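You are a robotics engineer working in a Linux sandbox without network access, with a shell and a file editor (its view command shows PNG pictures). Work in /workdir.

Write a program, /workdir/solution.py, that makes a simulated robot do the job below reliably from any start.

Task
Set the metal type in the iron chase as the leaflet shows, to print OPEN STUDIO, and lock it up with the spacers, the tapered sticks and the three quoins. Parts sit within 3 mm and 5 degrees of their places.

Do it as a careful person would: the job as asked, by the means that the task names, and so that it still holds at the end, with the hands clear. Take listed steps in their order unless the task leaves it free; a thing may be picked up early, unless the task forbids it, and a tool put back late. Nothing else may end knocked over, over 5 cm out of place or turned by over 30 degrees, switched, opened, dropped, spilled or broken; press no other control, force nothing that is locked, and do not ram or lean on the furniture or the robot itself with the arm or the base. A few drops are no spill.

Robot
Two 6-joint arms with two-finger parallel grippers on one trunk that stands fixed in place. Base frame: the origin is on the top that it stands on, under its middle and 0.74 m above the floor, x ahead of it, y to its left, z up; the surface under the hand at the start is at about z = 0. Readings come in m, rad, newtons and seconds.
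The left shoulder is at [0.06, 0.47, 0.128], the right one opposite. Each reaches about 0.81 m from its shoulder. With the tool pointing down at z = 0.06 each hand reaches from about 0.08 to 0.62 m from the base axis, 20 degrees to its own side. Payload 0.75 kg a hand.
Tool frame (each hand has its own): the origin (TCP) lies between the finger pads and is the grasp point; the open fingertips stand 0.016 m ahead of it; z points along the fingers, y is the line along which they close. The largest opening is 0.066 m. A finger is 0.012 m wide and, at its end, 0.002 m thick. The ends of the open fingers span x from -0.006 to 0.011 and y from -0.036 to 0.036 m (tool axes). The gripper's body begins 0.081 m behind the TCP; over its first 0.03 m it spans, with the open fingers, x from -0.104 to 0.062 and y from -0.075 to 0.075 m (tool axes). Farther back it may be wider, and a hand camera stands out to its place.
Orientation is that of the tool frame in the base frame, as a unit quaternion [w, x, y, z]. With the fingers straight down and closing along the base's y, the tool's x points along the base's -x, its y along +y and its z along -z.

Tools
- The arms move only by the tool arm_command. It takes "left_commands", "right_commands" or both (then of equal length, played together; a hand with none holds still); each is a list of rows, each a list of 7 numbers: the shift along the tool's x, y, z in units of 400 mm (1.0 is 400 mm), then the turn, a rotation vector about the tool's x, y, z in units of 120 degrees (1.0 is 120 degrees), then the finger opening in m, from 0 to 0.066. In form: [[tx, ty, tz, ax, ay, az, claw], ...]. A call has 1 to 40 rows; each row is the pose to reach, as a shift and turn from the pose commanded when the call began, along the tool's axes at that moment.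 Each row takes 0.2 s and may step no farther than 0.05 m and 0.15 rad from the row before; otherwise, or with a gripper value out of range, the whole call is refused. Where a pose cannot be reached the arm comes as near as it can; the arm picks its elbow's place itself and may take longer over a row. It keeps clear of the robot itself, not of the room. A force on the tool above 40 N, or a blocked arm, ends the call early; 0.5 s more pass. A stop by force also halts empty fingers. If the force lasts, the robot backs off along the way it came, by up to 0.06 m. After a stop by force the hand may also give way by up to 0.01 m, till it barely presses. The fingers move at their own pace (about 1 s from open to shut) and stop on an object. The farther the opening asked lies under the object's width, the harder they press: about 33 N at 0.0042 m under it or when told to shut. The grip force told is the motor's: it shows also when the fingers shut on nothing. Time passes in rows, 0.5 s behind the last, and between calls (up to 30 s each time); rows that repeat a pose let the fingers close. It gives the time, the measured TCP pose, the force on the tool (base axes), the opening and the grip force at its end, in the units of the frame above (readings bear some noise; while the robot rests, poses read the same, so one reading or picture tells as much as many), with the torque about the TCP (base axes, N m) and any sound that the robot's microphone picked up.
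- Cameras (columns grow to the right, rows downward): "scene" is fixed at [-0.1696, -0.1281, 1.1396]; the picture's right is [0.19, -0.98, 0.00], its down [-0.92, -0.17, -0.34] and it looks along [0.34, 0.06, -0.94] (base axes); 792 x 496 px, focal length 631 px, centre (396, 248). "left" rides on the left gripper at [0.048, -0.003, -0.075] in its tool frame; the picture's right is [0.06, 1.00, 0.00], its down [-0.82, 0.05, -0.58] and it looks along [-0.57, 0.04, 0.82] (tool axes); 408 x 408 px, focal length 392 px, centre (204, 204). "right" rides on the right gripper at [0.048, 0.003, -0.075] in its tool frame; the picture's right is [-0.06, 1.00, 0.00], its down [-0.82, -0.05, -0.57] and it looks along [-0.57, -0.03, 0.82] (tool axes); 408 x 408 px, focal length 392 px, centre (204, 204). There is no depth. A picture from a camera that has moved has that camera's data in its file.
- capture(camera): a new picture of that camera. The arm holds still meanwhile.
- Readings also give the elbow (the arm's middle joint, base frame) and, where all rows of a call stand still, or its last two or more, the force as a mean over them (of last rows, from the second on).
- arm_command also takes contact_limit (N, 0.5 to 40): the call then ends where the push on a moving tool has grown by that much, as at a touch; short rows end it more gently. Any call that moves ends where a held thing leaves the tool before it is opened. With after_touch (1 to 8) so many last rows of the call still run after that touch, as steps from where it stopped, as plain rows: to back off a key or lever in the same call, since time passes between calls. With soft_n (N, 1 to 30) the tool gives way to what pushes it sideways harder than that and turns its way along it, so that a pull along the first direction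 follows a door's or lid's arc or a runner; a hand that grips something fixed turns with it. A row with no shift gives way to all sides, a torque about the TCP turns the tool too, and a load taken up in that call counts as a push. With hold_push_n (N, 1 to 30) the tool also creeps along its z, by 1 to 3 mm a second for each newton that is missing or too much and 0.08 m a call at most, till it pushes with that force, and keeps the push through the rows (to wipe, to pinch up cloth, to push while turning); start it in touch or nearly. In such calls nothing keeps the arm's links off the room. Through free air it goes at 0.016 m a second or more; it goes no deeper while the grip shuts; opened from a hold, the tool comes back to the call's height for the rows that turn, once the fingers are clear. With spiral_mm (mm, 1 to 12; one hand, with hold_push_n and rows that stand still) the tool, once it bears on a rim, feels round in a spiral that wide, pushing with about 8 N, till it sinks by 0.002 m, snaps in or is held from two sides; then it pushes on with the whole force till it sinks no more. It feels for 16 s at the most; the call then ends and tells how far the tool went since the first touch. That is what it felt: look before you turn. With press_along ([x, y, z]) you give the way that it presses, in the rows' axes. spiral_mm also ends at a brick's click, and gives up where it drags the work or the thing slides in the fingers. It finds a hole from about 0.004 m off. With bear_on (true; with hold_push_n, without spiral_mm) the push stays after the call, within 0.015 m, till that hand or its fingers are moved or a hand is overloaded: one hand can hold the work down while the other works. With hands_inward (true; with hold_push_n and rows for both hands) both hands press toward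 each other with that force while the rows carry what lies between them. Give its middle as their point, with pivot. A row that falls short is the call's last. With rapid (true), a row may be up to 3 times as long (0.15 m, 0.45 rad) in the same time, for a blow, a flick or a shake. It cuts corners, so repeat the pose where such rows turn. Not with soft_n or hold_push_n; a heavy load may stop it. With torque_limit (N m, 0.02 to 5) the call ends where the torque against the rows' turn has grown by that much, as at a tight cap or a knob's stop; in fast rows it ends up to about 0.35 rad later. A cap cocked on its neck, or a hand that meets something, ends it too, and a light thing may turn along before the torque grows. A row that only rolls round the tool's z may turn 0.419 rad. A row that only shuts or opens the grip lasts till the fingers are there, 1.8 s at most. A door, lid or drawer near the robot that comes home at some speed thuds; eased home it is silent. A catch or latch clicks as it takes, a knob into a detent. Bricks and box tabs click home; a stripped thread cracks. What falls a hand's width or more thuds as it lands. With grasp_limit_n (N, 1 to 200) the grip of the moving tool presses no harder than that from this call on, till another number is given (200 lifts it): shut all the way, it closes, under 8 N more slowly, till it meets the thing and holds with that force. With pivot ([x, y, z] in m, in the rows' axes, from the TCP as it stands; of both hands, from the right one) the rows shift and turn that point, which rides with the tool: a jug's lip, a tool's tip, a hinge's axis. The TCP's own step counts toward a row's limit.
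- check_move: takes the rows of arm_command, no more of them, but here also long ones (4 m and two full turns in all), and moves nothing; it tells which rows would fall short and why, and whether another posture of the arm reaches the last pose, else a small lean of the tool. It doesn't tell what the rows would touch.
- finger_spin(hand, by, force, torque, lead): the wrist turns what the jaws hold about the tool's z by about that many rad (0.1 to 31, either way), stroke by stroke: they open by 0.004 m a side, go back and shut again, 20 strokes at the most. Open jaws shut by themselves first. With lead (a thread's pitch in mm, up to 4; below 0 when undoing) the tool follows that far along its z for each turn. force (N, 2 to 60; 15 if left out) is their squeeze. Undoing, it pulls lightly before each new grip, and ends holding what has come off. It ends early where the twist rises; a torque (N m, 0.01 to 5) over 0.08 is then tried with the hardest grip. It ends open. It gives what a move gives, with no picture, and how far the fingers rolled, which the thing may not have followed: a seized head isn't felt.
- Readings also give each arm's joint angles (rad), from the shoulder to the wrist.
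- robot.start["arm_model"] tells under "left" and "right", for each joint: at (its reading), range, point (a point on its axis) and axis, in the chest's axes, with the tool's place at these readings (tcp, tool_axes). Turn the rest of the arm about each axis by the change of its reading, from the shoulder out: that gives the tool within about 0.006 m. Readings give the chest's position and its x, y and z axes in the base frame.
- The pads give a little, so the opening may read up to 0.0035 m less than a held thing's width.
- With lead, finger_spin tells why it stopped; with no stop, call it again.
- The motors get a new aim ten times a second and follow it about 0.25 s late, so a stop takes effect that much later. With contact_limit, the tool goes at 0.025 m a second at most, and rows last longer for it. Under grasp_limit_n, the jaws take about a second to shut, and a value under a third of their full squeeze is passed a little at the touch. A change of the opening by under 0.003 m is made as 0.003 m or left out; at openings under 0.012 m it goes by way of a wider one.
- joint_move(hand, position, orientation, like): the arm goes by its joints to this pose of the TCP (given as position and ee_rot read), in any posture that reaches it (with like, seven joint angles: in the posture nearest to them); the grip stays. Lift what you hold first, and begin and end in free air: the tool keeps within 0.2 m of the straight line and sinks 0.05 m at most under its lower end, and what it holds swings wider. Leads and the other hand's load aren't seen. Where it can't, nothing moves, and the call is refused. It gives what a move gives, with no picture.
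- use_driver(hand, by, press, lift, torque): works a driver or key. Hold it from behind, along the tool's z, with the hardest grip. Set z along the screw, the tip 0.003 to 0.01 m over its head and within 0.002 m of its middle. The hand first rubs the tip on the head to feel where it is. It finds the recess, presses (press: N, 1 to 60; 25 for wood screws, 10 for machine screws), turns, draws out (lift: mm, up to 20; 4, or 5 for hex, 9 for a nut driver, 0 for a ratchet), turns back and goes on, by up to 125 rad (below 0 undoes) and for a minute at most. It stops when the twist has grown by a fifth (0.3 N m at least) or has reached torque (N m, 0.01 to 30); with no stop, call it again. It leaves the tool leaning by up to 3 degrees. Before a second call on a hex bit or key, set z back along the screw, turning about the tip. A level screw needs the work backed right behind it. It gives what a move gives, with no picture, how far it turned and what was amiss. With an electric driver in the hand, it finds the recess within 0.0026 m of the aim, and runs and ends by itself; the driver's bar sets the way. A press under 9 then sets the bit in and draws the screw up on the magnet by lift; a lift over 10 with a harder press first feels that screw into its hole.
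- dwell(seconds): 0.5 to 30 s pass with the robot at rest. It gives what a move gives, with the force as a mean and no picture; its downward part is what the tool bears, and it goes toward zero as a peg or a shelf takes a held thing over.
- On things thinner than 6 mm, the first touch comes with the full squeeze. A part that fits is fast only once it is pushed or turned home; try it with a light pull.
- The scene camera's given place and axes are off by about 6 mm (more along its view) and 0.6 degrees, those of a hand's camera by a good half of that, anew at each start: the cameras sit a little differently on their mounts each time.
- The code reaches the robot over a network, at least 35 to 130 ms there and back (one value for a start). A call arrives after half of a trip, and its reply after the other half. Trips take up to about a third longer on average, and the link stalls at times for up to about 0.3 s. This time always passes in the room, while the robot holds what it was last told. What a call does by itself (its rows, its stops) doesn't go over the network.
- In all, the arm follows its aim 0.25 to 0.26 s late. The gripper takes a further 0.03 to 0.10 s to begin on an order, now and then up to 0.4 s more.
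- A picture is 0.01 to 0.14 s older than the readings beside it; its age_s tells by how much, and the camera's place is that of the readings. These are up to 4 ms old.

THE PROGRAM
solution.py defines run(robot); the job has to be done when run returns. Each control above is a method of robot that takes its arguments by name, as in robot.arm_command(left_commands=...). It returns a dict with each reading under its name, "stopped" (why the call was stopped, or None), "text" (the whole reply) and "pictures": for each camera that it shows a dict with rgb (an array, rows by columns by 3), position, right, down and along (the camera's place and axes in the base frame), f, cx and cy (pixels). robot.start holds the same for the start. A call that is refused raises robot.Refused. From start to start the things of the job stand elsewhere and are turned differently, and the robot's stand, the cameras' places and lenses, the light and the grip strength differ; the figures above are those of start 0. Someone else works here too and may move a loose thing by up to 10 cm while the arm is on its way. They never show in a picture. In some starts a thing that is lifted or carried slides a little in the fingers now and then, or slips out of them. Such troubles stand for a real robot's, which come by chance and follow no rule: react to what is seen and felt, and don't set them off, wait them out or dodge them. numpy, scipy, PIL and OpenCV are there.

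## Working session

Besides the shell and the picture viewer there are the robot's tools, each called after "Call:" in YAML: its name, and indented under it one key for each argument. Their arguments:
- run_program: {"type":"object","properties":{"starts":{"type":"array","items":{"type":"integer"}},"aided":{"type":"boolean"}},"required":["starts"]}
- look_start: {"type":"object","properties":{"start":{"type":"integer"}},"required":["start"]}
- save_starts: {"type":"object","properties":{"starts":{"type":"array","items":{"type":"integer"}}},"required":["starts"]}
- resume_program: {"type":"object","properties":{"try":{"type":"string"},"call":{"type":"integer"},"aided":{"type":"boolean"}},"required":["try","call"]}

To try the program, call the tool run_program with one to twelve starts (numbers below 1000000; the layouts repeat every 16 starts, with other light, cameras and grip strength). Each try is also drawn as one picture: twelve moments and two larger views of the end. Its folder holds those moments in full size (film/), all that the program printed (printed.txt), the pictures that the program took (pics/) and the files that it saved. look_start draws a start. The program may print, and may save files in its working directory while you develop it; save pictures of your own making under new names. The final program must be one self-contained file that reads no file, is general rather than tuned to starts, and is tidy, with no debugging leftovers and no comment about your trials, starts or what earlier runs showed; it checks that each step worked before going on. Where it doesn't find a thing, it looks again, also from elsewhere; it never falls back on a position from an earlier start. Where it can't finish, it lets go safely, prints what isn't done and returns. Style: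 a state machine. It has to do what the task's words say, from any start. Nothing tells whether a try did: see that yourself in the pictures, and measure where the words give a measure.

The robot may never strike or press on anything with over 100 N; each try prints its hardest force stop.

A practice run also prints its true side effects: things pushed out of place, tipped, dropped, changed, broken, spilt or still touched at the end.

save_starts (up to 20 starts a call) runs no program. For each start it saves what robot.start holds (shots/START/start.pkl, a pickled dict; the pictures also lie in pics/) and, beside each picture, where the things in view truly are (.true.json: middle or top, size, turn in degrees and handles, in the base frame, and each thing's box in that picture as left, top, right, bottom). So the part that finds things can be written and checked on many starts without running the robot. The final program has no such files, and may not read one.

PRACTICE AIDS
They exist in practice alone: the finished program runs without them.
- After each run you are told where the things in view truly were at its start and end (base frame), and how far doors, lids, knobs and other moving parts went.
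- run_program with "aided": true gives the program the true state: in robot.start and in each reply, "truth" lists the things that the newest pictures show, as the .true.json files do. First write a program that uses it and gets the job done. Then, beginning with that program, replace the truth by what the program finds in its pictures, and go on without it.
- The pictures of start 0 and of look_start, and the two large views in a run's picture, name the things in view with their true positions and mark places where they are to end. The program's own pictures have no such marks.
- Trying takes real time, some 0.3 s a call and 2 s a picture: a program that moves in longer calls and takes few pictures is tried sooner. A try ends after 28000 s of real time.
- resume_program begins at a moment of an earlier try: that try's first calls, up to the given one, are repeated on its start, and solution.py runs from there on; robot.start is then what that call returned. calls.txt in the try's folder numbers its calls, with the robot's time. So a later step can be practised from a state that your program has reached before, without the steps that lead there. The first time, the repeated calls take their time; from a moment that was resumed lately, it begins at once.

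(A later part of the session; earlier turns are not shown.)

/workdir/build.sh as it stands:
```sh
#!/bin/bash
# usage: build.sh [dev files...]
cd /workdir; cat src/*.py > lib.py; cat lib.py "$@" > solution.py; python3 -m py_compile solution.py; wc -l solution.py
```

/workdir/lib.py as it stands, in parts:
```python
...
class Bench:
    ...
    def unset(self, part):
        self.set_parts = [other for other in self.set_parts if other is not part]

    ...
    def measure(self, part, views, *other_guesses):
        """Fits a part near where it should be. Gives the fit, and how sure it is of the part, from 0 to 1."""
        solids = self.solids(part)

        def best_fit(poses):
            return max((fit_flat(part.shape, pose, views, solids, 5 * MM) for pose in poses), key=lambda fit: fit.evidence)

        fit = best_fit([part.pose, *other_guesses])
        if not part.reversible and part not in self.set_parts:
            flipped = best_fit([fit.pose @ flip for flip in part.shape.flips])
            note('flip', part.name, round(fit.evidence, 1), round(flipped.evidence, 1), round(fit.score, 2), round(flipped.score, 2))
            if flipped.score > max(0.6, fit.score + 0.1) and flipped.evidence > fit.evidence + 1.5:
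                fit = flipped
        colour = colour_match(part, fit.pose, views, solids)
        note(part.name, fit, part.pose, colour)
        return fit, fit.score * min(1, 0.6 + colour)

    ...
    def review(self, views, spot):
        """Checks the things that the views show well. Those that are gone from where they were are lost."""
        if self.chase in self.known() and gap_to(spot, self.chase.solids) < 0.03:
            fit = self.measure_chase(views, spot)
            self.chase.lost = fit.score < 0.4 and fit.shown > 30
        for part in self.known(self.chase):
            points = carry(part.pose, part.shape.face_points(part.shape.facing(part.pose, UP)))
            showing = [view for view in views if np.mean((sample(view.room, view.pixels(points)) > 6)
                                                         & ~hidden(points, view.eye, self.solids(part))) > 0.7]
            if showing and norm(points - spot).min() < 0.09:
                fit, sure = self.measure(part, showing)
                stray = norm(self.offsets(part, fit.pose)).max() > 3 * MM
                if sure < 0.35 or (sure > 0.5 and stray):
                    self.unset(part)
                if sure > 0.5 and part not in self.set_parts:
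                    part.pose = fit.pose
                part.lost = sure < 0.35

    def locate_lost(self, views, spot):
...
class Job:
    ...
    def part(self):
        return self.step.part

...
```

```bash
cd /workdir && cat src/40_view.py src/45_calib.py src/56_fit.py
```

```text
# ---------------------------------------------------------------------------------------------
# Pictures
# ---------------------------------------------------------------------------------------------

BURNT = 247


def camera_pose(shot):
    pose = shift(*shot['position'])
    pose[:3, :3] = Rotation.from_matrix(np.array([shot['right'], shot['down'], shot['along']]).T).as_matrix()
    return pose


def sample(image, pixels):
    """Bilinear samples of an image at pixels (... x 2)."""
    flat = np.clip(np.nan_to_num(pixels.reshape(-1, 2), nan=-9), -9, 9000).astype(np.float32)
    padded = np.pad(flat, ((0, 1024 - len(flat) % 1024), (0, 0))).reshape(-1, 1024, 2)
    values = cv2.remap(image, padded, None, cv2.INTER_LINEAR, borderMode=cv2.BORDER_CONSTANT)
    return values.reshape(-1, *image.shape[2:])[:len(flat)].reshape(pixels.shape[:-1] + image.shape[2:])


class Lens:
    def __init__(self, shot):
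        self.rows, self.columns = shot['rgb'].shape[:2]
        self.focal = shot['f']
        self.centre = np.array([shot['cx'], shot['cy']]) - 0.5

    def pixels(self, points):
        """Where points of the camera's frame show."""
        return points[..., :2] / np.maximum(points[..., 2:], 1e-3) * self.focal + self.centre

    def rays(self, pixels):
        flat = (pixels - self.centre) / self.focal
        return np.concatenate([flat, np.ones_like(flat[..., :1])], -1)

    def room(self, mount, opening):
        """For each pixel, how many pixels away the nearest finger or border is."""
        free = np.zeros((self.rows, self.columns), np.uint8)
        free[1:-1, 1:-1] = 1
        for side in (-1, 1):
            cuts = self.pixels(carry(inverse(mount), finger_corners(side, opening)))
            for lower, upper in zip(cuts, cuts[1:]):
                hull = cv2.convexHull(np.clip(np.r_[lower, upper], -2e4, 2e4).round().astype(np.int32))
                cv2.fillConvexPoly(free, hull, 0)
        return cv2.distanceTransform(free, cv2.DIST_L2, 3)


class View:
    """One picture of a hand's camera."""

    def __init__(self, arm, shot):
        self.arm, self.lens, self.opening = arm, arm.lens, arm.width
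        self.rgb = np.asarray(shot['rgb'])[..., :3]
        read = camera_pose(shot) @ inverse(arm.kinematics.given_mount)
        read[:3, 3] = arm.read[:3, 3]
        self.joints = arm.kinematics.read_joints(read)
        self.smooth = cv2.GaussianBlur(self.rgb.astype(np.float32), (0, 0), 0.7)
        self.log = np.log(self.smooth + 8)
        self.settle()

    def settle(self, nudge=np.eye(4)):
        """Works out the camera's place from the arm's calibration."""
        self.tool = self.arm.kinematics.pose(self.joints) @ nudge
        self.pose = self.tool @ self.arm.kinematics.mount
        self.eye = self.pose[:3, 3]
        self.room = self.lens.room(self.arm.kinematics.mount, self.opening)

    @cached_property
    def tint(self):
        """Each pixel's chroma against the table's. Where a warm colour is burnt out, it counts as table."""
        burnt = (self.smooth[..., 0] > BURNT) & (self.smooth[..., 2] < 0.87 * BURNT)
        return np.float32((chroma(self.log) - self.arm.wood) * ~burnt[..., None])

    def pixels(self, points):
        return self.lens.pixels((points - self.eye) @ self.pose[:3, :3])

    def on_plane(self, pixels, height):
        rays = self.lens.rays(pixels) @ self.pose[:3, :3].T
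        return self.eye + rays * (height - self.eye[2]) / np.minimum(rays[..., 2:], -1e-3)


def chroma(log):
    """Blueness and greenness against red, of logarithmic colours."""
    return np.stack([log[..., 2] - log[..., 0], log[..., 1] - log[..., 0]], -1)


# ---------------------------------------------------------------------------------------------
# Self-calibration on the table's grain
# ---------------------------------------------------------------------------------------------

GRAIN_HEIGHT = 0.5 * MM


def wood_chroma(views):
    """The table's colour as this camera gives it: the commonest warm colour in its pictures."""
    colours = np.concatenate([chroma(view.log)[(view.room > 15) & (view.smooth.max(-1) < BURNT)][::11] for view in views])
    colours = colours[(colours[:, 0] < -0.25) & (colours[:, 1] > -0.45)]
    middle = np.median(colours, 0)
    return np.median(colours[norm(colours - middle) < 0.15], 0)


def grain_features(view):
    """Marks in the table's grain: their pixels, their rough places and their descriptors."""
    cell, cells = 0.7 * MM, 560
    middle = view.on_plane(view.lens.centre - (0, 60), 0)
    steps = (np.arange(cells) - cells / 2) * cell
    points = np.stack([*np.meshgrid(middle[0] + steps, middle[1] + steps), np.zeros((cells, cells))], -1)
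    pixels = view.pixels(points)
    wood = (norm(sample(view.tint, pixels)) < 0.2) & (sample(view.room, pixels) > 8)
    wood = cv2.morphologyEx(wood.astype(np.uint8), cv2.MORPH_CLOSE, np.ones((11, 11)))
    grey = sample(view.log, pixels).mean(-1)
    grey = cv2.GaussianBlur(grey, (0, 0), 0.8) - cv2.GaussianBlur(grey, (0, 0), 7)
    marks, descriptors = cv2.SIFT_create(900, contrastThreshold=0.02).detectAndCompute(
        np.clip(128 + 900 * grey, 0, 255).astype(np.uint8), cv2.erode(wood, np.ones((13, 13))))
    if len(marks) < 12:
        return None
    places = middle[:2] + (np.array([mark.pt for mark in marks]) - 0.25 - cells / 2) * cell
    return view.pixels(np.c_[places, np.zeros(len(places))]), places, descriptors


def match_grain(views):
    """Rows of: two views' numbers and the rays along which they see the same mark."""
    found = [(number, grain_features(view)) for number, view in enumerate(views)]
    rows = []
    for (i, first), (j, second) in itertools.combinations([item for item in found if item[1]], 2):
        if norm(first[1].mean(0) - second[1].mean(0)) > 0.35:
            continue
        gaps = np.hypot(*(first[1].T[:, :, None] - second[1].T[:, None, :]))
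        pairs = cv2.BFMatcher().knnMatch(first[2], second[2], k=2, mask=(gaps < 0.1).astype(np.uint8))
        pairs = np.array([(pair[0].queryIdx, pair[0].trainIdx) for pair in pairs
                          if len(pair) == 2 and pair[0].distance < 0.75 * pair[1].distance])
        if len(pairs) < 12:
            continue
        warp, agree = cv2.findHomography(first[1][pairs[:, 0]] / MM, second[1][pairs[:, 1]] / MM, cv2.RANSAC, 0.9)
        if warp is None or agree.sum() < 12:
            continue
        pairs = pairs[agree[:, 0] > 0]
        for a, b in pairs[::len(pairs) // 50 + 1]:
            rows.append(np.r_[i, j, views[i].lens.rays(first[0][a]), views[j].lens.rays(second[0][b])])
    return np.array(rows).reshape(-1, 8)


def calibrate(arms, views):
    """Fits both arms' errors so that all pictures agree on the table. Gives each view's match count."""
    matches = match_grain(views)
    first, second = matches[:, 0].astype(int), matches[:, 1].astype(int)
    size = len(Kinematics.SPREAD)
    spread = np.r_[np.tile(Kinematics.SPREAD, len(arms)), np.tile([0.2 * MM] * 3 + [0.04 * DEG] * 3, len(views))]
    values = np.r_[np.concatenate([arm.kinematics.errors for arm in arms]), np.zeros(6 * len(views))]
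    joints = np.array([view.joints for view in views])
    owner = np.array([arms.index(view.arm) for view in views])

    def cameras(values):
        poses = np.zeros((len(views), 4, 4))
        nudges = screw(values[size * len(arms):].reshape(-1, 6))
        for number, arm in enumerate(arms):
            arm.kinematics.adopt(values[number * size:(number + 1) * size])
            own = owner == number
            poses[own] = arm.kinematics.pose(joints[own]) @ nudges[own] @ arm.kinematics.mount
        return poses

    def misses(a, b):
        rays = np.einsum('nij,nj->ni', a[:, :3, :3], matches[:, 2:5])
        marks = a[:, :3, 3] - rays * ((a[:, 2, 3] - GRAIN_HEIGHT) / rays[:, 2])[:, None]
        seen = np.einsum('nji,nj->ni', b[:, :3, :3], marks - b[:, :3, 3])
        return (seen[:, :2] / seen[:, 2:] - matches[:, 5:7]) * views[0].lens.focal

    tiny, rows = 1e-6, np.arange(len(matches))
    for round_number in range(18):
        poses = cameras(values)
        miss = misses(poses[first], poses[second])
        by_camera = np.zeros((len(matches), 2, len(views), 6))
        for axis, step in enumerate(screw(np.eye(6) * tiny)):
            by_camera[rows, :, first, axis] = (misses(poses[first] @ step, poses[second]) - miss) / tiny
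            by_camera[rows, :, second, axis] = (misses(poses[first], poses[second] @ step) - miss) / tiny
        chain = np.array([unscrew(inverse(poses) @ cameras(values + step)).ravel() / tiny
                          for step in np.eye(len(values)) * tiny]).T
        weight = np.repeat(2 / (1 + (norm(miss) / max(1.0, 80 * 0.65 ** round_number)) ** 2), 2)
        by_camera = by_camera.reshape(2 * len(matches), 6 * len(views))
        normal = chain.T @ (by_camera.T @ (by_camera * weight[:, None])) @ chain + np.diag(spread ** -2)
        slope = chain.T @ (by_camera.T @ (weight * miss.ravel())) + values / spread ** 2
        values = values - np.linalg.solve(normal, slope)
    cameras(values)
    for view, nudge in zip(views, screw(values[size * len(arms):].reshape(-1, 6))):
        view.settle(nudge)
    good = norm(miss) < 1.5
    return np.bincount(np.r_[first[good], second[good]], minlength=len(views))


# ---------------------------------------------------------------------------------------------
# Fitting a wire to the edges in pictures
# ---------------------------------------------------------------------------------------------

class Trace:
    """How strong an edge the pictures show at and beside each visible piece of a wire."""

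    STEPS = np.arange(-30, 31)
    ALONG = np.array([0.15, 0.38, 0.62, 0.85])[:, None, None]

    def __init__(self, wire, pose, views, solids, reach):
        solids = np.concatenate([solids, wire.solids @ inverse(pose)])
        columns = zip(*[self.profiles(wire, pose, view, solids, reach) for view in views])
        contrast, self.slopes, self.steps, self.weights, self.on_mark = map(np.concatenate, columns)
        highest = maximum_filter1d(contrast, 7, axis=1)
        self.strength = contrast * highest / (highest ** 2 + 0.07 ** 2)
        self.peaks = np.where(contrast >= maximum_filter1d(contrast, 3, axis=1), self.strength, 0)
        self.offsets = self.steps[:, None] * self.STEPS[2:-2]

    def profiles(self, wire, pose, view, solids, reach):
        pieces = wire.pieces(carry(inverse(pose), view.eye[None])[0])
        ends = view.pixels(carry(pose, pieces))
        length = norm(ends[:, 1] - ends[:, 0])
        seen = (wire.weights > 0) & (length > 1.5) & (sample(view.room, ends).min(1) > 5)
        seen[seen] = ~hidden(carry(pose, pieces[seen].mean(1)), view.eye, solids)
        pieces, ends, length, on_mark = pieces[seen], ends[seen], length[seen], wire.on_mark[seen]
        along = ends[:, 1] - ends[:, 0]
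        across = np.c_[-along[:, 1], along[:, 0]] / length[:, None]
        moved = view.pixels(carry(pose @ screw(np.eye(7, 6) * 1e-6), pieces.mean(1)))
        slopes = ((moved[:6] - moved[6]) * across).sum(-1).T / 1e-6
        steps = np.maximum(0.5, np.abs(slopes) @ reach / 28)
        pixels = (ends[:, None, None, 0] + along[:, None, None] * self.ALONG
                  + (across * steps[:, None])[:, None, None] * self.STEPS[:, None])
        colours = sample(view.smooth, pixels).mean(1)
        change = (colours[:, 4:] - colours[:, :-4]) / (colours.mean((1, 2))[:, None, None] + 10)
        contrast = np.where(on_mark[:, None], np.maximum(change[..., 1] * 0.6, 0), norm(change) / np.sqrt(3))
        contrast *= sample(view.room, pixels[:, 1, 2:-2]) > 3 + 2 * steps[:, None]
        return contrast, slopes, steps, wire.weights[seen] * np.minimum(length / 8, 1), on_mark

    def at(self, twists):
        """Each piece's edge strength with the wire moved by each of these twists."""
        columns = np.rint(twists @ self.slopes.T / self.steps).astype(int) + len(self.STEPS) // 2 - 2
        return self.strength[np.arange(len(self.steps)), np.clip(columns, 0, len(self.STEPS) - 5)]

    def search(self, reach):
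        """The best twist on a grid within reach."""
        twists = grid(*[np.linspace(-limit, limit, 11) if limit else [0.0] for limit in reach])
        pull = ((twists / np.maximum(reach, 1e-9)) ** 2).sum(1)
        return twists[np.argmax((self.at(twists) @ self.weights + 1) * (1 - 0.02 * pull))]

    def solve(self, gone, spread):
        """The twist that lays the pieces on their nearest edges, for a wire that has gone so far already."""
        twist, rows = np.zeros(6), np.arange(len(self.steps))
        for width in (2.5, 1.8, 1.2, 1.0):
            misses = self.offsets - (self.slopes @ twist)[:, None]
            belief = self.peaks / (1 + (misses / width) ** 2) ** 2
            best = belief.argmax(1)
            weighted = self.slopes.T * belief[rows, best] * self.weights
            twist = np.linalg.solve(weighted @ self.slopes + np.diag(spread ** -2),
                                    weighted @ self.offsets[rows, best] - gone / spread ** 2)
        return twist

    def agreement(self, twist):
        """How well each piece lies on an edge, from 0 to 1."""
        return (self.peaks * (np.abs(self.offsets - (self.slopes @ twist)[:, None]) < 1.3)).max(1, initial=0)


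@dataclass
class Fit:
    """A fitted pose, with the agreement and the weight of each piece that shows."""
    pose: np.ndarray
    agreement: np.ndarray
    weights: np.ndarray
    on_mark: np.ndarray

    @property
    def shown(self):
        return self.weights.sum()

    @property
    def score(self):
        """The mean agreement, from 0 to 1. A mark counts for more than the box."""
        weights = self.weights * np.where(self.on_mark, 1.6, 1)
        return float(self.agreement @ weights / (weights.sum() + 1))

    @property
    def evidence(self):
        """How much speaks for the pose, less how much speaks against it."""
        return (self.agreement - 0.4) @ self.weights


def fit_wire(wire, pose, views, solids, reach, spread=None):
    """Refines a pose. It is searched for within reach, and then let go as far as spread allows."""
    spread = np.maximum(reach if spread is None else spread, 1e-7)
    start = pose
    for share in (1, 0.3) if reach.any() else ():
        pose = pose @ screw(Trace(wire, pose, views, solids, reach * share).search(reach * share))
    for _ in range(2):
        trace = Trace(wire, pose, views, solids, np.zeros(6))
        twist = trace.solve(unscrew(inverse(start) @ pose), spread)
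        pose = pose @ screw(twist)
    return Fit(pose, trace.agreement(twist), trace.weights, trace.on_mark)


def fit_flat(shape, pose, views, solids, distance):
    """Refines a pose by sliding and turning it on the level. A bar is looked for farther along its length."""
    ground = flattened(shape.ground(pose))
    lying = inverse(ground) @ pose
    size = np.ptp(carry(lying, shape.corners), axis=0)[:2]
    reach = np.r_[distance * np.where(size > 3 * size[::-1], 2, 1), 0, 0, 0, min(2 * distance / norm(size), 12 * DEG)]
    fit = fit_wire(shape.wire.moved(lying), ground, views, solids, reach)
    return replace(fit, pose=fit.pose @ lying)


def likeness(colours, colour):
    return 1 / (1 + (norm(colours - np.array(colour)) / (0.2 + 0.15 * norm(colour))) ** 4)


def colour_match(part, pose, views, solids):
    """How like the part's colour its uppermost face shows at this pose, from 0 to 1."""
    points = carry(pose, part.shape.face_points(part.shape.facing(pose, UP)))
    likes = [0.0]
    for view in views:
        pixels = view.pixels(points)
        seen = (sample(view.room, pixels) > 5) & ~hidden(points, view.eye, solids)
        if seen.any():
            likes.append(likeness(sample(view.tint, pixels[seen]), part.colour).mean())
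    return max(likes)


def overlap(shape, pose, solids):
    """How deep a shape at this pose would lie in these solids."""
    rim = shape.rim(4 * MM, shape.height / 2)
    return -gap_to(carry(pose, np.r_[rim, (rim + shape.middle) / 2]), solids).min()
```

```bash
cd /workdir && cat src/57_search.py src/58_tumbled.py; grep -a -n "thin strip" runs/029_start60/log.txt | cut -c1-170 | head -30
```

```text
# ---------------------------------------------------------------------------------------------
# Searching the table for things that stand upright on it
# ---------------------------------------------------------------------------------------------

TABLE = np.array([(-0.08, -0.62), (0.72, 0.58)])


class Chart:
    """The table from above at one height: the strength of edges in eight directions, and the colour."""

    CELL = 1.5 * MM

    def __init__(self, views, height, area, solids):
        axes = [np.arange(*ends, self.CELL) for ends in area.T]
        self.points = points = at_height(np.stack(np.meshgrid(*axes, indexing='ij'), -1), height)
        angles = np.arange(8) * np.pi / 8
        sums = np.zeros(points.shape[:2] + (11,), np.float32)
        for view in views:
            low, high = np.maximum(0, (view.eye[:2] + [[-0.33], [0.33]] - area[0]) / self.CELL).astype(int)
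            near = points[low[0]:high[0], low[1]:high[1]]
            if not near.size:
                continue
            pixels, away = view.pixels(near), norm(near - view.eye)
            weight = ((view.eye[2] - height) / away) ** 6 / away * (sample(view.room, pixels) > 8)
            weight[weight > 0] *= ~hidden(near[weight > 0], view.eye, solids)
            log = sample(view.log, pixels)
            down, right = (cv2.Sobel(log, -1, dx, dy, scale=0.25) for dx, dy in ((0, 1), (1, 0)))
            tensor = np.stack([down * down, 2 * down * right, right * right], -1).mean(2)
            power = tensor[..., :1] + tensor[..., 2:] + 1e-9
            share = tensor @ np.array([np.cos(angles) ** 2, np.cos(angles) * np.sin(angles), np.sin(angles) ** 2]) / power
            layers = [share ** 4 * power / (power + 0.1 ** 2), sample(view.tint, pixels), np.ones_like(power)]
            sums[low[0]:high[0], low[1]:high[1]] += np.concatenate(layers, -1) * weight[..., None]
        self.seen = sums[..., 10]
        means = sums / (sums[..., 10:] + 1e-4)
        self.edges = [cv2.dilate((250 * means[..., k]).astype(np.uint16), np.ones((2, 2))) for k in range(8)]
        self.colours = means[..., 8:10]

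    def like(self, colour):
        return (250 * likeness(self.colours, colour) * (self.seen > 1e-3)).astype(np.uint16)

    def match(self, edge_probes, colour_probes, yaws, count, taken=NO_SOLIDS):
        """The best places, outside the taken solids, for a pattern of edges and colours: (score, x, y, yaw)."""
        rows, columns = self.seen.shape
        pad = int(max(norm(point) for point, _ in edge_probes + colour_probes) / self.CELL) + 2
        edges = [np.pad(layer, pad) for layer in self.edges]
        colours = {colour: np.pad(self.like(colour), pad) for colour in {colour for _, colour in colour_probes}}

        def mean(probes, yaw):
            total = np.zeros((rows, columns), np.uint16)
            for point, layer in probes:
                row, column = np.rint(turn(2, yaw)[:2, :2] @ point / self.CELL).astype(int) + pad
                total += layer[row:row + rows, column:column + columns]
            return total * np.float32(1 / (250 * len(probes)))

        best, best_yaw = np.zeros((2, rows, columns), np.float32)
        for yaw in yaws:
            score = mean([(point, edges[round((angle + yaw) / np.pi * 8) % 8]) for point, angle in edge_probes], yaw)
            score *= mean([(point, colours[colour]) for point, colour in colour_probes], yaw)
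            best_yaw[score > best] = yaw
            np.maximum(best, score, out=best)
        best[best > 0.2] *= gap_to(self.points[best > 0.2], taken) > 0
        return [(best[cell], *self.points[cell][:2], best_yaw[cell]) for cell in peaks(best, count, 7)]


def peaks(image, count, radius):
    """The highest cells of an image, at least so many cells apart."""
    image, found = image.copy(), []
    for _ in range(count):
        row, column = np.unravel_index(image.argmax(), image.shape)
        found.append((row, column))
        cv2.circle(image, (int(column), int(row)), radius, 0, -1)
    return found


def probes(pieces, normals, count):
    """About so many points on edge pieces, each with the direction across its edge."""
    step = max(1, round(len(pieces) / count))
    return list(zip(pieces.mean(1), np.arctan2(normals[:, 1], normals[:, 0])))[::step]


def side_probes(outline, per_side):
    """As many probes on each side of an outline, so that a bar's ends count as much as its flanks."""
    shares = (np.arange(per_side) + 1) / (per_side + 1)
    return [(start + (end - start) * share, np.arctan2(normal[1], normal[0]))
            for start, end, normal in zip(outline, np.roll(outline, -1, 0), outward(outline)) for share in shares]


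def best_views(shape, pose, views, solids, count):
    """The views that show most of a shape at this pose, from near and from above."""
    points = carry(pose, shape.rim(shape.radius / 3, shape.height))
    merits = []
    for view in views:
        away = norm(points - view.eye)
        seen = (sample(view.room, view.pixels(points)) > 6) & ~hidden(points, view.eye, solids)
        merits.append(seen.mean() * np.mean(seen * (view.eye[2] / away) ** 3 / away))
    return [views[k] for k in np.argsort(merits)[::-1][:count] if merits[k] > 0.25 * max(merits)]


def sightings(part, chart, views, solids, count):
    """Scores and poses of the part wherever the chart shows something like it."""
    shape = part.shape
    if shape.relief:
        edge_probes = side_probes(shape.outline, 4) + [probe for mark in shape.marks
                                                       for probe in probes(*cut_up(mark, 3 * MM), 36)]
    else:
        edge_probes = [probe for rim in shape.rims for probe in side_probes(rim, 4) + probes(*cut_up(rim, 3 * MM), 20)]
    colour_probes = [(point[:2], part.colour) for point in shape.face_points(Shape.TOP)]
    steps, hollow = int(np.pi * shape.radius / (2.5 * MM)), len(shape.rims) > 1
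    yaws = np.arange(steps if part.reversible or hollow else 2 * steps) * np.pi / steps
    found = []
    for score, x, y, yaw in chart.match(edge_probes, colour_probes, yaws, count, solids - (0, 0, 0, 2 * MM)):
        poses = [level(x, y, yaw + flip) for flip in ([0] if part.reversible else [0, np.pi])]
        chosen = best_views(shape, poses[0], views, solids, 8 if hollow else 3)
        if score > 0.25 and chosen:
            fit = max((fit_flat(shape, pose, chosen, solids, 4 * MM) for pose in poses), key=lambda fit: fit.score)
            found.append((fit.score * min(1, 1.4 * colour_match(part, fit.pose, chosen, solids)), fit.pose))
    return found


def search(parts, views, area, solids, spare=3):
    """The poses of those parts that the views show in this area. The solids hide, and hold no part."""
    charts, seen, poses, fixed = {}, {}, {}, solids
    # A short bar also fits on a long one, so the longer things claim their places first.
    for size in sorted({part.shape.radius // 0.03 for part in parts}, reverse=True):
        candidates = []
        for part in [part for part in parts if part.shape.radius // 0.03 == size]:
            storey = round((part.shape.height + part.shape.relief / 2) / (5.4 * MM))
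            if storey not in charts:
                charts[storey] = Chart(views, storey * 5.4 * MM, area, fixed)
            if part.name not in seen:
                count = spare + sum(other.name == part.name for other in parts)
                seen[part.name] = sightings(part, charts[storey], views, solids, count)
            candidates += [(score, part, pose) for score, pose in seen[part.name]]
        for score, part, pose in sorted(candidates, key=lambda candidate: -candidate[0]):
            if part not in poses and score > 0.58 and overlap(part.shape, pose, solids) < 2.5 * MM:
                note('found', part.name, float(score))
                poses[part] = pose
                solids = np.concatenate([solids, part.shape.wire.moved(pose).solids])
    return poses


def find_leaflet(views):
    """The middle of the leaflet's foot, with x pointing behind it, or None."""
    chart = Chart(views, 2 * MM, np.array([(0.33, -0.6), (0.72, 0.58)]), NO_SOLIDS)
    along = np.linspace(-0.2, 0.2, 21)
    colour_probes = [(np.array([x, y]), colour) for y in along for x, colour in ((7 * MM, GREY), (-7 * MM, (0, 0)))]
    colour_probes += [(np.array([5 * MM, y]), (0, 0)) for y in (-0.24, -0.23, -0.22, 0.22, 0.23, 0.24)]
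    score, x, y, yaw = chart.match([(np.array([0, y]), 0) for y in along], colour_probes, span(35, 0.5) * DEG, 1)[0]
    note('leaflet', float(score))
    return level(x, y, yaw) if score > 0.4 else None


def suspects(part, views, area, room, solids):
    """Spots at which the views show a patch of the part's colour that nothing known accounts for."""
    chart = Chart(views, 10 * MM, area, solids)
    free = np.array([(gap_to(row, solids) > 8 * MM) & (room.body_distance(row) > 8 * MM) for row in chart.points])
    like = np.float32(chart.like(part.colour) * free / 250)
    patches = cv2.GaussianBlur(like, (0, 0), 4) - cv2.GaussianBlur(like, (0, 0), 16)
    return [chart.points[cell] for cell in peaks(patches, 5, 45) if patches[cell] > 0.12]


# ---------------------------------------------------------------------------------------------
# Locating a part that may lie any way up, and on other things
# ---------------------------------------------------------------------------------------------

class Clues:
    """The edges in a picture that the known things do not account for, and the patches of one colour."""

    DIRECTIONS = 8
    # Each edge of a box: its two corners and its two faces.
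    EDGES = np.array([edge for k in range(4) for edge in (
        (k, (k + 1) % 4, k, Shape.BOTTOM), (k + 4, (k + 1) % 4 + 4, k, Shape.TOP), (k, k + 4, k, (k - 1) % 4))])
    ALONG = np.linspace(0.1, 0.9, 5, dtype=np.float32)[:, None]

    def __init__(self, view, known, colour):
        self.view = view
        right, down = (cv2.Sobel(view.log, -1, dx, dy, scale=0.25) for dx, dy in ((1, 0), (0, 1)))
        across = np.arctan2((2 * right * down).mean(-1), (right ** 2 - down ** 2).mean(-1)) / 2
        contrast = 1000 * np.sqrt((right ** 2 + down ** 2).mean(-1))
        edges = cv2.Canny(np.int16(contrast * np.cos(across)), np.int16(contrast * np.sin(across)), 55, 110,
                          L2gradient=True)
        pieces = np.concatenate([known.feet, known.tops[known.on_mark]])
        pieces = pieces[sample(view.room, view.pixels(pieces)).max(1) > 0]
        ends = view.pixels(pieces[~hidden(pieces.mean(1), view.eye, known.solids)])
        known_across = np.arctan2(*(ends[:, 1] - ends[:, 0]).T[::-1]) + np.pi / 2
        self.distances = np.zeros((self.DIRECTIONS,) + edges.shape, np.float32)
        for number, angle in enumerate(np.arange(self.DIRECTIONS) * np.pi / self.DIRECTIONS):
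            chosen = np.uint8((edges > 0) & (np.abs(np.sin(across - angle)) < 0.3) & (view.room > 6))
            alike = ends[np.abs(np.sin(known_across - angle)) < 0.5]
            cv2.polylines(chosen, list(alike.round().astype(np.int32)), False, 0, 3)
            self.distances[number] = cv2.distanceTransform(1 - chosen, cv2.DIST_L2, 3)
        self.like = np.float32((likeness(view.tint, colour) - 0.6) * (view.room > 4))
        self.open = view.room > 6

    def cells(self, pixels):
        limits = np.array(self.open.shape[::-1]) - 1
        columns, rows = np.moveaxis(np.clip(pixels + 0.5, 0, limits).astype(np.int32), -1, 0)
        return rows, columns

    def score(self, shape, poses, tolerance):
        """How well the shape's box at each pose agrees with the clues, within so many pixels."""
        corners = self.view.pixels(carry(poses, shape.corners)).astype(np.float32)
        facing = plane_gaps(carry(inverse(poses), self.view.eye[None])[:, 0], shape.box) > 0
        starts, sides = corners[:, self.EDGES[:, 0]], corners[:, self.EDGES[:, 1]] - corners[:, self.EDGES[:, 0]]
        weights = np.array([0, 1, 0.7])[facing[:, self.EDGES[:, 2:]].sum(-1)] * np.sqrt(norm(sides))
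        across = np.rint(np.arctan2(sides[..., 1], sides[..., 0]) / np.pi * self.DIRECTIONS + self.DIRECTIONS / 2)
        rows, columns = self.cells(starts[:, :, None] + sides[:, :, None] * self.ALONG)
        distances = self.distances[across.astype(int)[..., None] % self.DIRECTIONS, rows, columns]
        support = ((1 / (1 + (distances / tolerance) ** 2) - 0.3) * self.open[rows, columns]).mean(-1)
        inside = np.r_[0.6 * shape.corners + 0.4 * shape.middle, shape.spine(5)[1:-1]]
        colour = self.like[self.cells(self.view.pixels(carry(poses, inside)))].mean(-1)
        return (support * weights).sum(-1) / weights.sum(-1) + 0.4 * colour


class Swarm:
    """Guesses at a part's pose that climb toward better agreement with the clues."""

    CUBE_TURNS = screw(np.c_[np.zeros((24, 3)), Rotation.create_group('O').as_rotvec()])

    def __init__(self, shape, clues, spot, count=60000):
        self.shape, self.clues, self.random = shape, clues, np.random.default_rng(0)
        draw = self.random
        x, y = draw.normal(spot[:2], 0.04, (count, 2)).T
        tilts = np.c_[np.zeros((count, 3)), draw.normal(0, 18 * DEG, (count, 2)), np.zeros(count)]
        poses = (screw(tilts * (draw.random((count, 1)) < 0.6)) @ turn(2, draw.uniform(0, 2 * np.pi, count))
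                 @ shape.rests[draw.choice(6, count, p=self.rest_chances())])
        heights = draw.choice([0, 0, 0, FLOOR, RIM, FLOOR + 23 * MM], count)
        self.poses = shift(x, y, heights - carry(poses, shape.corners)[..., 2].min(-1)) @ poses

    def rest_chances(self):
        areas = np.array([norm(np.cross(b - a, d - a)) for a, b, _, d in self.shape.corners[Shape.FACES]])
        return areas / areas.sum()

    def scores(self, poses, tolerance):
        chunks = np.array_split(poses, len(poses) // 5000 + 1)
        seen = np.concatenate([np.mean([clues.score(self.shape, chunk, tolerance) for clues in self.clues], 0)
                               for chunk in chunks])
        return seen + 30 * np.minimum(0, carry(poses, self.shape.corners)[..., 2].min(-1) + MM)

    def about_middle(self, moves):
        return shift(*self.shape.middle) @ moves @ shift(*-self.shape.middle)

    def climb(self, tolerances):
        """One round of small random steps for each tolerance. Each guess keeps its best."""
        size = self.shape.size
        spreads = np.r_[np.where(size > 0.1, 2.5, 1), 2 / np.sqrt(size @ size - size ** 2)] * 0.3 * MM
        for tolerance in tolerances:
            steps = self.random.normal(0, spreads * tolerance, (8 * len(self.poses), 6))
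            steps *= self.random.random(steps.shape) < 0.6
            steps[:len(self.poses)] = 0
            trials = np.tile(self.poses, (8, 1, 1)) @ self.about_middle(screw(steps))
            best = self.scores(trials, tolerance).reshape(8, -1).argmax(0)
            self.poses = trials[best * len(best) + np.arange(len(best))]

    def keep(self, count, tolerance, apart=0.0):
        """Keeps the best guesses, of which no two have all their corners within so much of each other."""
        poses, kept = self.poses[np.argsort(-self.scores(self.poses, tolerance))][:4 * count + 400], []
        while len(poses) and len(kept) < count:
            kept.append(poses[0])
            poses = poses[norm(carry(poses - poses[0], self.shape.corners)).max(-1) > apart]
        self.poses = np.array(kept)

    def settle(self):
        """The likeliest poses, with every way up that the box allows."""
        self.keep(400, 9)
        self.climb(np.geomspace(12, 4, 14))
        self.keep(80, 4, 3 * MM)
        self.climb(np.geomspace(6, 2, 20))
        self.keep(4, 2, 8 * MM)
        self.poses = (self.poses[:, None] @ self.about_middle(self.CUBE_TURNS)).reshape(-1, 4, 4)
        self.climb(np.geomspace(7, 1.5, 36))
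        self.keep(12, 1.5, 6 * MM)
        return self.poses


def locate(part, spot, views, known, solids):
    """The best fit of a part near a spot, or None. The known things are given as one wire."""
    shape, fits = part.shape, []
    for pose in Swarm(shape, [Clues(view, known, part.colour) for view in views], spot).settle():
        fit = fit_wire(shape.wire, pose, views, solids, np.zeros(6), np.r_[[3 * MM] * 3, [8 * DEG] * 3])
        ground = shape.ground(fit.pose)
        for height in (0, FLOOR):
            lying = shift(z=height - ground[2, 3]) @ flattened(ground) @ inverse(ground) @ fit.pose
            if norm(carry(lying - fit.pose, shape.corners)).max() < 3 * MM:
                fit = fit_flat(shape, lying, views, solids, 1.5 * MM)
        if overlap(shape, fit.pose, solids) < 3.5 * MM:
            fits.append(fit)
    fit = max(fits, key=lambda fit: fit.evidence, default=None)
    note('locate', part.name, [(shape.facing(f.pose, -UP), round(f.evidence), round(f.score, 2)) for f in sorted(fits, key=lambda f: -f.evidence)[:6]])
    if fit and fit.score > 0.6 and fit.shown > 12 and colour_match(part, fit.pose, views, solids) > 0.4:
        return fit
    return None


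5:66 found thin strip 0.8557
276:467 plan thin strip right cost0.9 w8 lean0 
277:469 thin strip s0.77 n13 d[-0.7  0.6 -0. ][0.  0.  0.1] 0.9014
279:478 FORCED thin strip at [ 0.3 53.5]
280:478 PRINT Trouble: forced drop of the thin strip.
281:490 locate thin strip [(1, 5, 0.74), (1, 3, 0.63), (4, 3, 0.59), (1, 3, 0.61), (3, 3, 0.6), (1, 2, 0.55)]
288:490 plan thin strip right cost3.9 w16 lean109 MEET[340. -80. 100.] take w8 angle96 gap16.3
289:493 thin strip s0.22 n9 d[ 0.7 -0.1 -0.7][0.3 0.  0.3] 0.3018
290:493 PRINT Trouble: the thin strip is not where it was.
291:501 thin strip s0.36 n52 d[ 2.2 12.  -2.8][1.3 0.  1.2] 0.9427
292:501 plan thin strip right cost4.0 w16 lean109 MEET[340.  80. 100.] take w8 angle101 gap10.1
293:504 thin strip s0.49 n11 d[ 0.4  7.4 -0.7][0.5 0.  0.4] 0.7747
294:504 PRINT Trouble: the thin strip is not where it was.
295:511 thin strip s0.36 n52 d[ 2.2 11.8 -2.9][1.5 0.1 1.3] 0.9081
296:511 plan thin strip right cost4.2 w16 lean110 MEET[280.   0. 100.] take w8 angle105 gap17.7
297:514 thin strip s0.42 n8 d[ 0.8 -1.3 -0.8][0.4 0.  0.4] 0.8907
298:514 PRINT Trouble: the thin strip is not where it was.
299:521 thin strip s0.34 n53 d[ 2.6  2.5 -2.9][1.5 0.1 1.4] 0.9982
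300:521 locate thin strip [(3, 23, 0.83), (3, 23, 0.83), (1, 23, 0.83), (1, 22, 0.85), (3, 21, 0.83), (3, 12, 0.61)]
301:521 plan thin strip right cost2.3 w16 lean90 MEET[340. -80. 100.] take w8 angle90 gap11.9
302:524 thin strip s0.74 n8 d[-0.   0.5  0.1][-0.6  0.   0. ] 0.8899
310:547 plan thin strip left cost0.9 w8 lean0 
311:550 thin strip s0.56 n14 d[-0.6  0.6 -0. ][-0.   0.  -0.5] 0.9613
319:566 thin strip s0.65 n22 d[ 0.1 -0.6  0. ][ 0.  -0.  -0.9] 0.9286
320:566 thin strip s0.65 n22 d[ 0.1 -0.6  0. ][ 0.  -0.  -0.9] 0.9286
326:574 thin strip s0.87 n21 d[ 0.4 -0.2 -0. ][0.  0.  1.7] 0.8322
327:574 thin strip s0.87 n21 d[ 0.4 -0.2 -0. ][0.  0.  0.8] 0.8319
333:582 thin strip s0.88 n16 d[ 0.1 -0.5  0. ][-0.   0.  -0.9] 0.9462
334:582 thin strip s0.89 n18 d[ 0.1 -0.5  0. ][-0.   0.  -0.1] 0.9449
346:602 thin strip s0.90 n19 d[-0.2  0.1 -0. ][-0.   0.  -0.4] 0.3975
```

```bash
cd /workdir && cat > /tmp/e.py <<'EOF'
from dev.ed import *
sub('70_bench', "if flipped.score > max(0.6, fit.score + 0.1) and flipped.evidence > fit.evidence + 1.5:", "if flipped.score > max(0.6, fit.score) and flipped.evidence > fit.evidence + 1.5:")
sub('70_bench', """                if sure < 0.35 or (sure > 0.5 and stray):
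                    self.unset(part)
                if sure > 0.5 and part not in self.set_parts:
                    part.pose = fit.pose
                part.lost = sure < 0.35
""", """                part.lost = sure < (0.5 if part.dropped and part not in self.set_parts else 0.35)
                if part.lost or (sure > 0.5 and stray):
                    self.unset(part)
                if sure > 0.5 and part not in self.set_parts:
                    part.pose = fit.pose
""")
EOF
PYTHONPATH=. python3 /tmp/e.py && ./build.sh dev/hook.py dev/drop.py; grep -a -n -B12 -A6 "did not come down" runs/029_start30/log.txt | cut -c1-170
```

```text
2541 solution.py
326-623 PRINT Trouble: the U block is not where it was.
327-630 U block s0.01 n156 d[-2.7  0.3 -0. ][ 0.  -0.  -7.6] 0.05076
328-630 locate U block [(5, 56, 0.87), (5, 20, 0.52), (2, 10, 0.61), (2, 8, 0.47), (4, 7, 0.55), (4, 6, 0.53)]
329-630 plan U block left cost2.7 w28 lean20 
330-632 U block s0.95 n48 d[-0.1 -0.3  0. ][-0.  -0.   0.1] 0.9507
331-635 grip l miss[ 0.3 -0.4  1.6] F[-3.3  3.2  2.6] w27.5 0.028
332-640 FORCED U block at [27.3 14. ]
333-640 PRINT Trouble: forced drop of the U block.
334-643 held s0.14 n37 d[2.6 0.3 0.1][-0.1  3.7 -0.8] l miss[-1.1 -1.4  0.6] F[  7.  -12.9  -1.9] w27.5
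335-643 room 3.5 0
336-646 over l miss[ 0.2  0.  -0.5] F[ 0.4 -0.3 -7. ] w27.5
337-647 down l miss[-2.6  0.3 -9.8] F[ 2.3 -5.2 12.4] w27.5
338:649 PRINT Trouble: the U block did not come down on the bare table.
339-659 chase s0.81 n656 d[-0.   0.5  0.3][-0.1  0.1 -0. ]
340-659 long spacer s0.58 n8 d[-1.5  0.4 -0. ][ 0.  -0.  -0.4] 0.292
341-659 N block s0.66 n44 d[-0.6 -1.4  0. ][ 0.   0.  -0.5] 1
342-659 E block s0.70 n121 d[-0.  -0.2  0. ][-0.  -0.  -0.6] 0.9997
343-659 P block s0.69 n118 d[ 0.  -0.1  0. ][ 0.  0. -0.] 0.9999
344-659 O block s0.77 n117 d[0.  0.2 0. ][ 0.   0.  -0.4] 1
```

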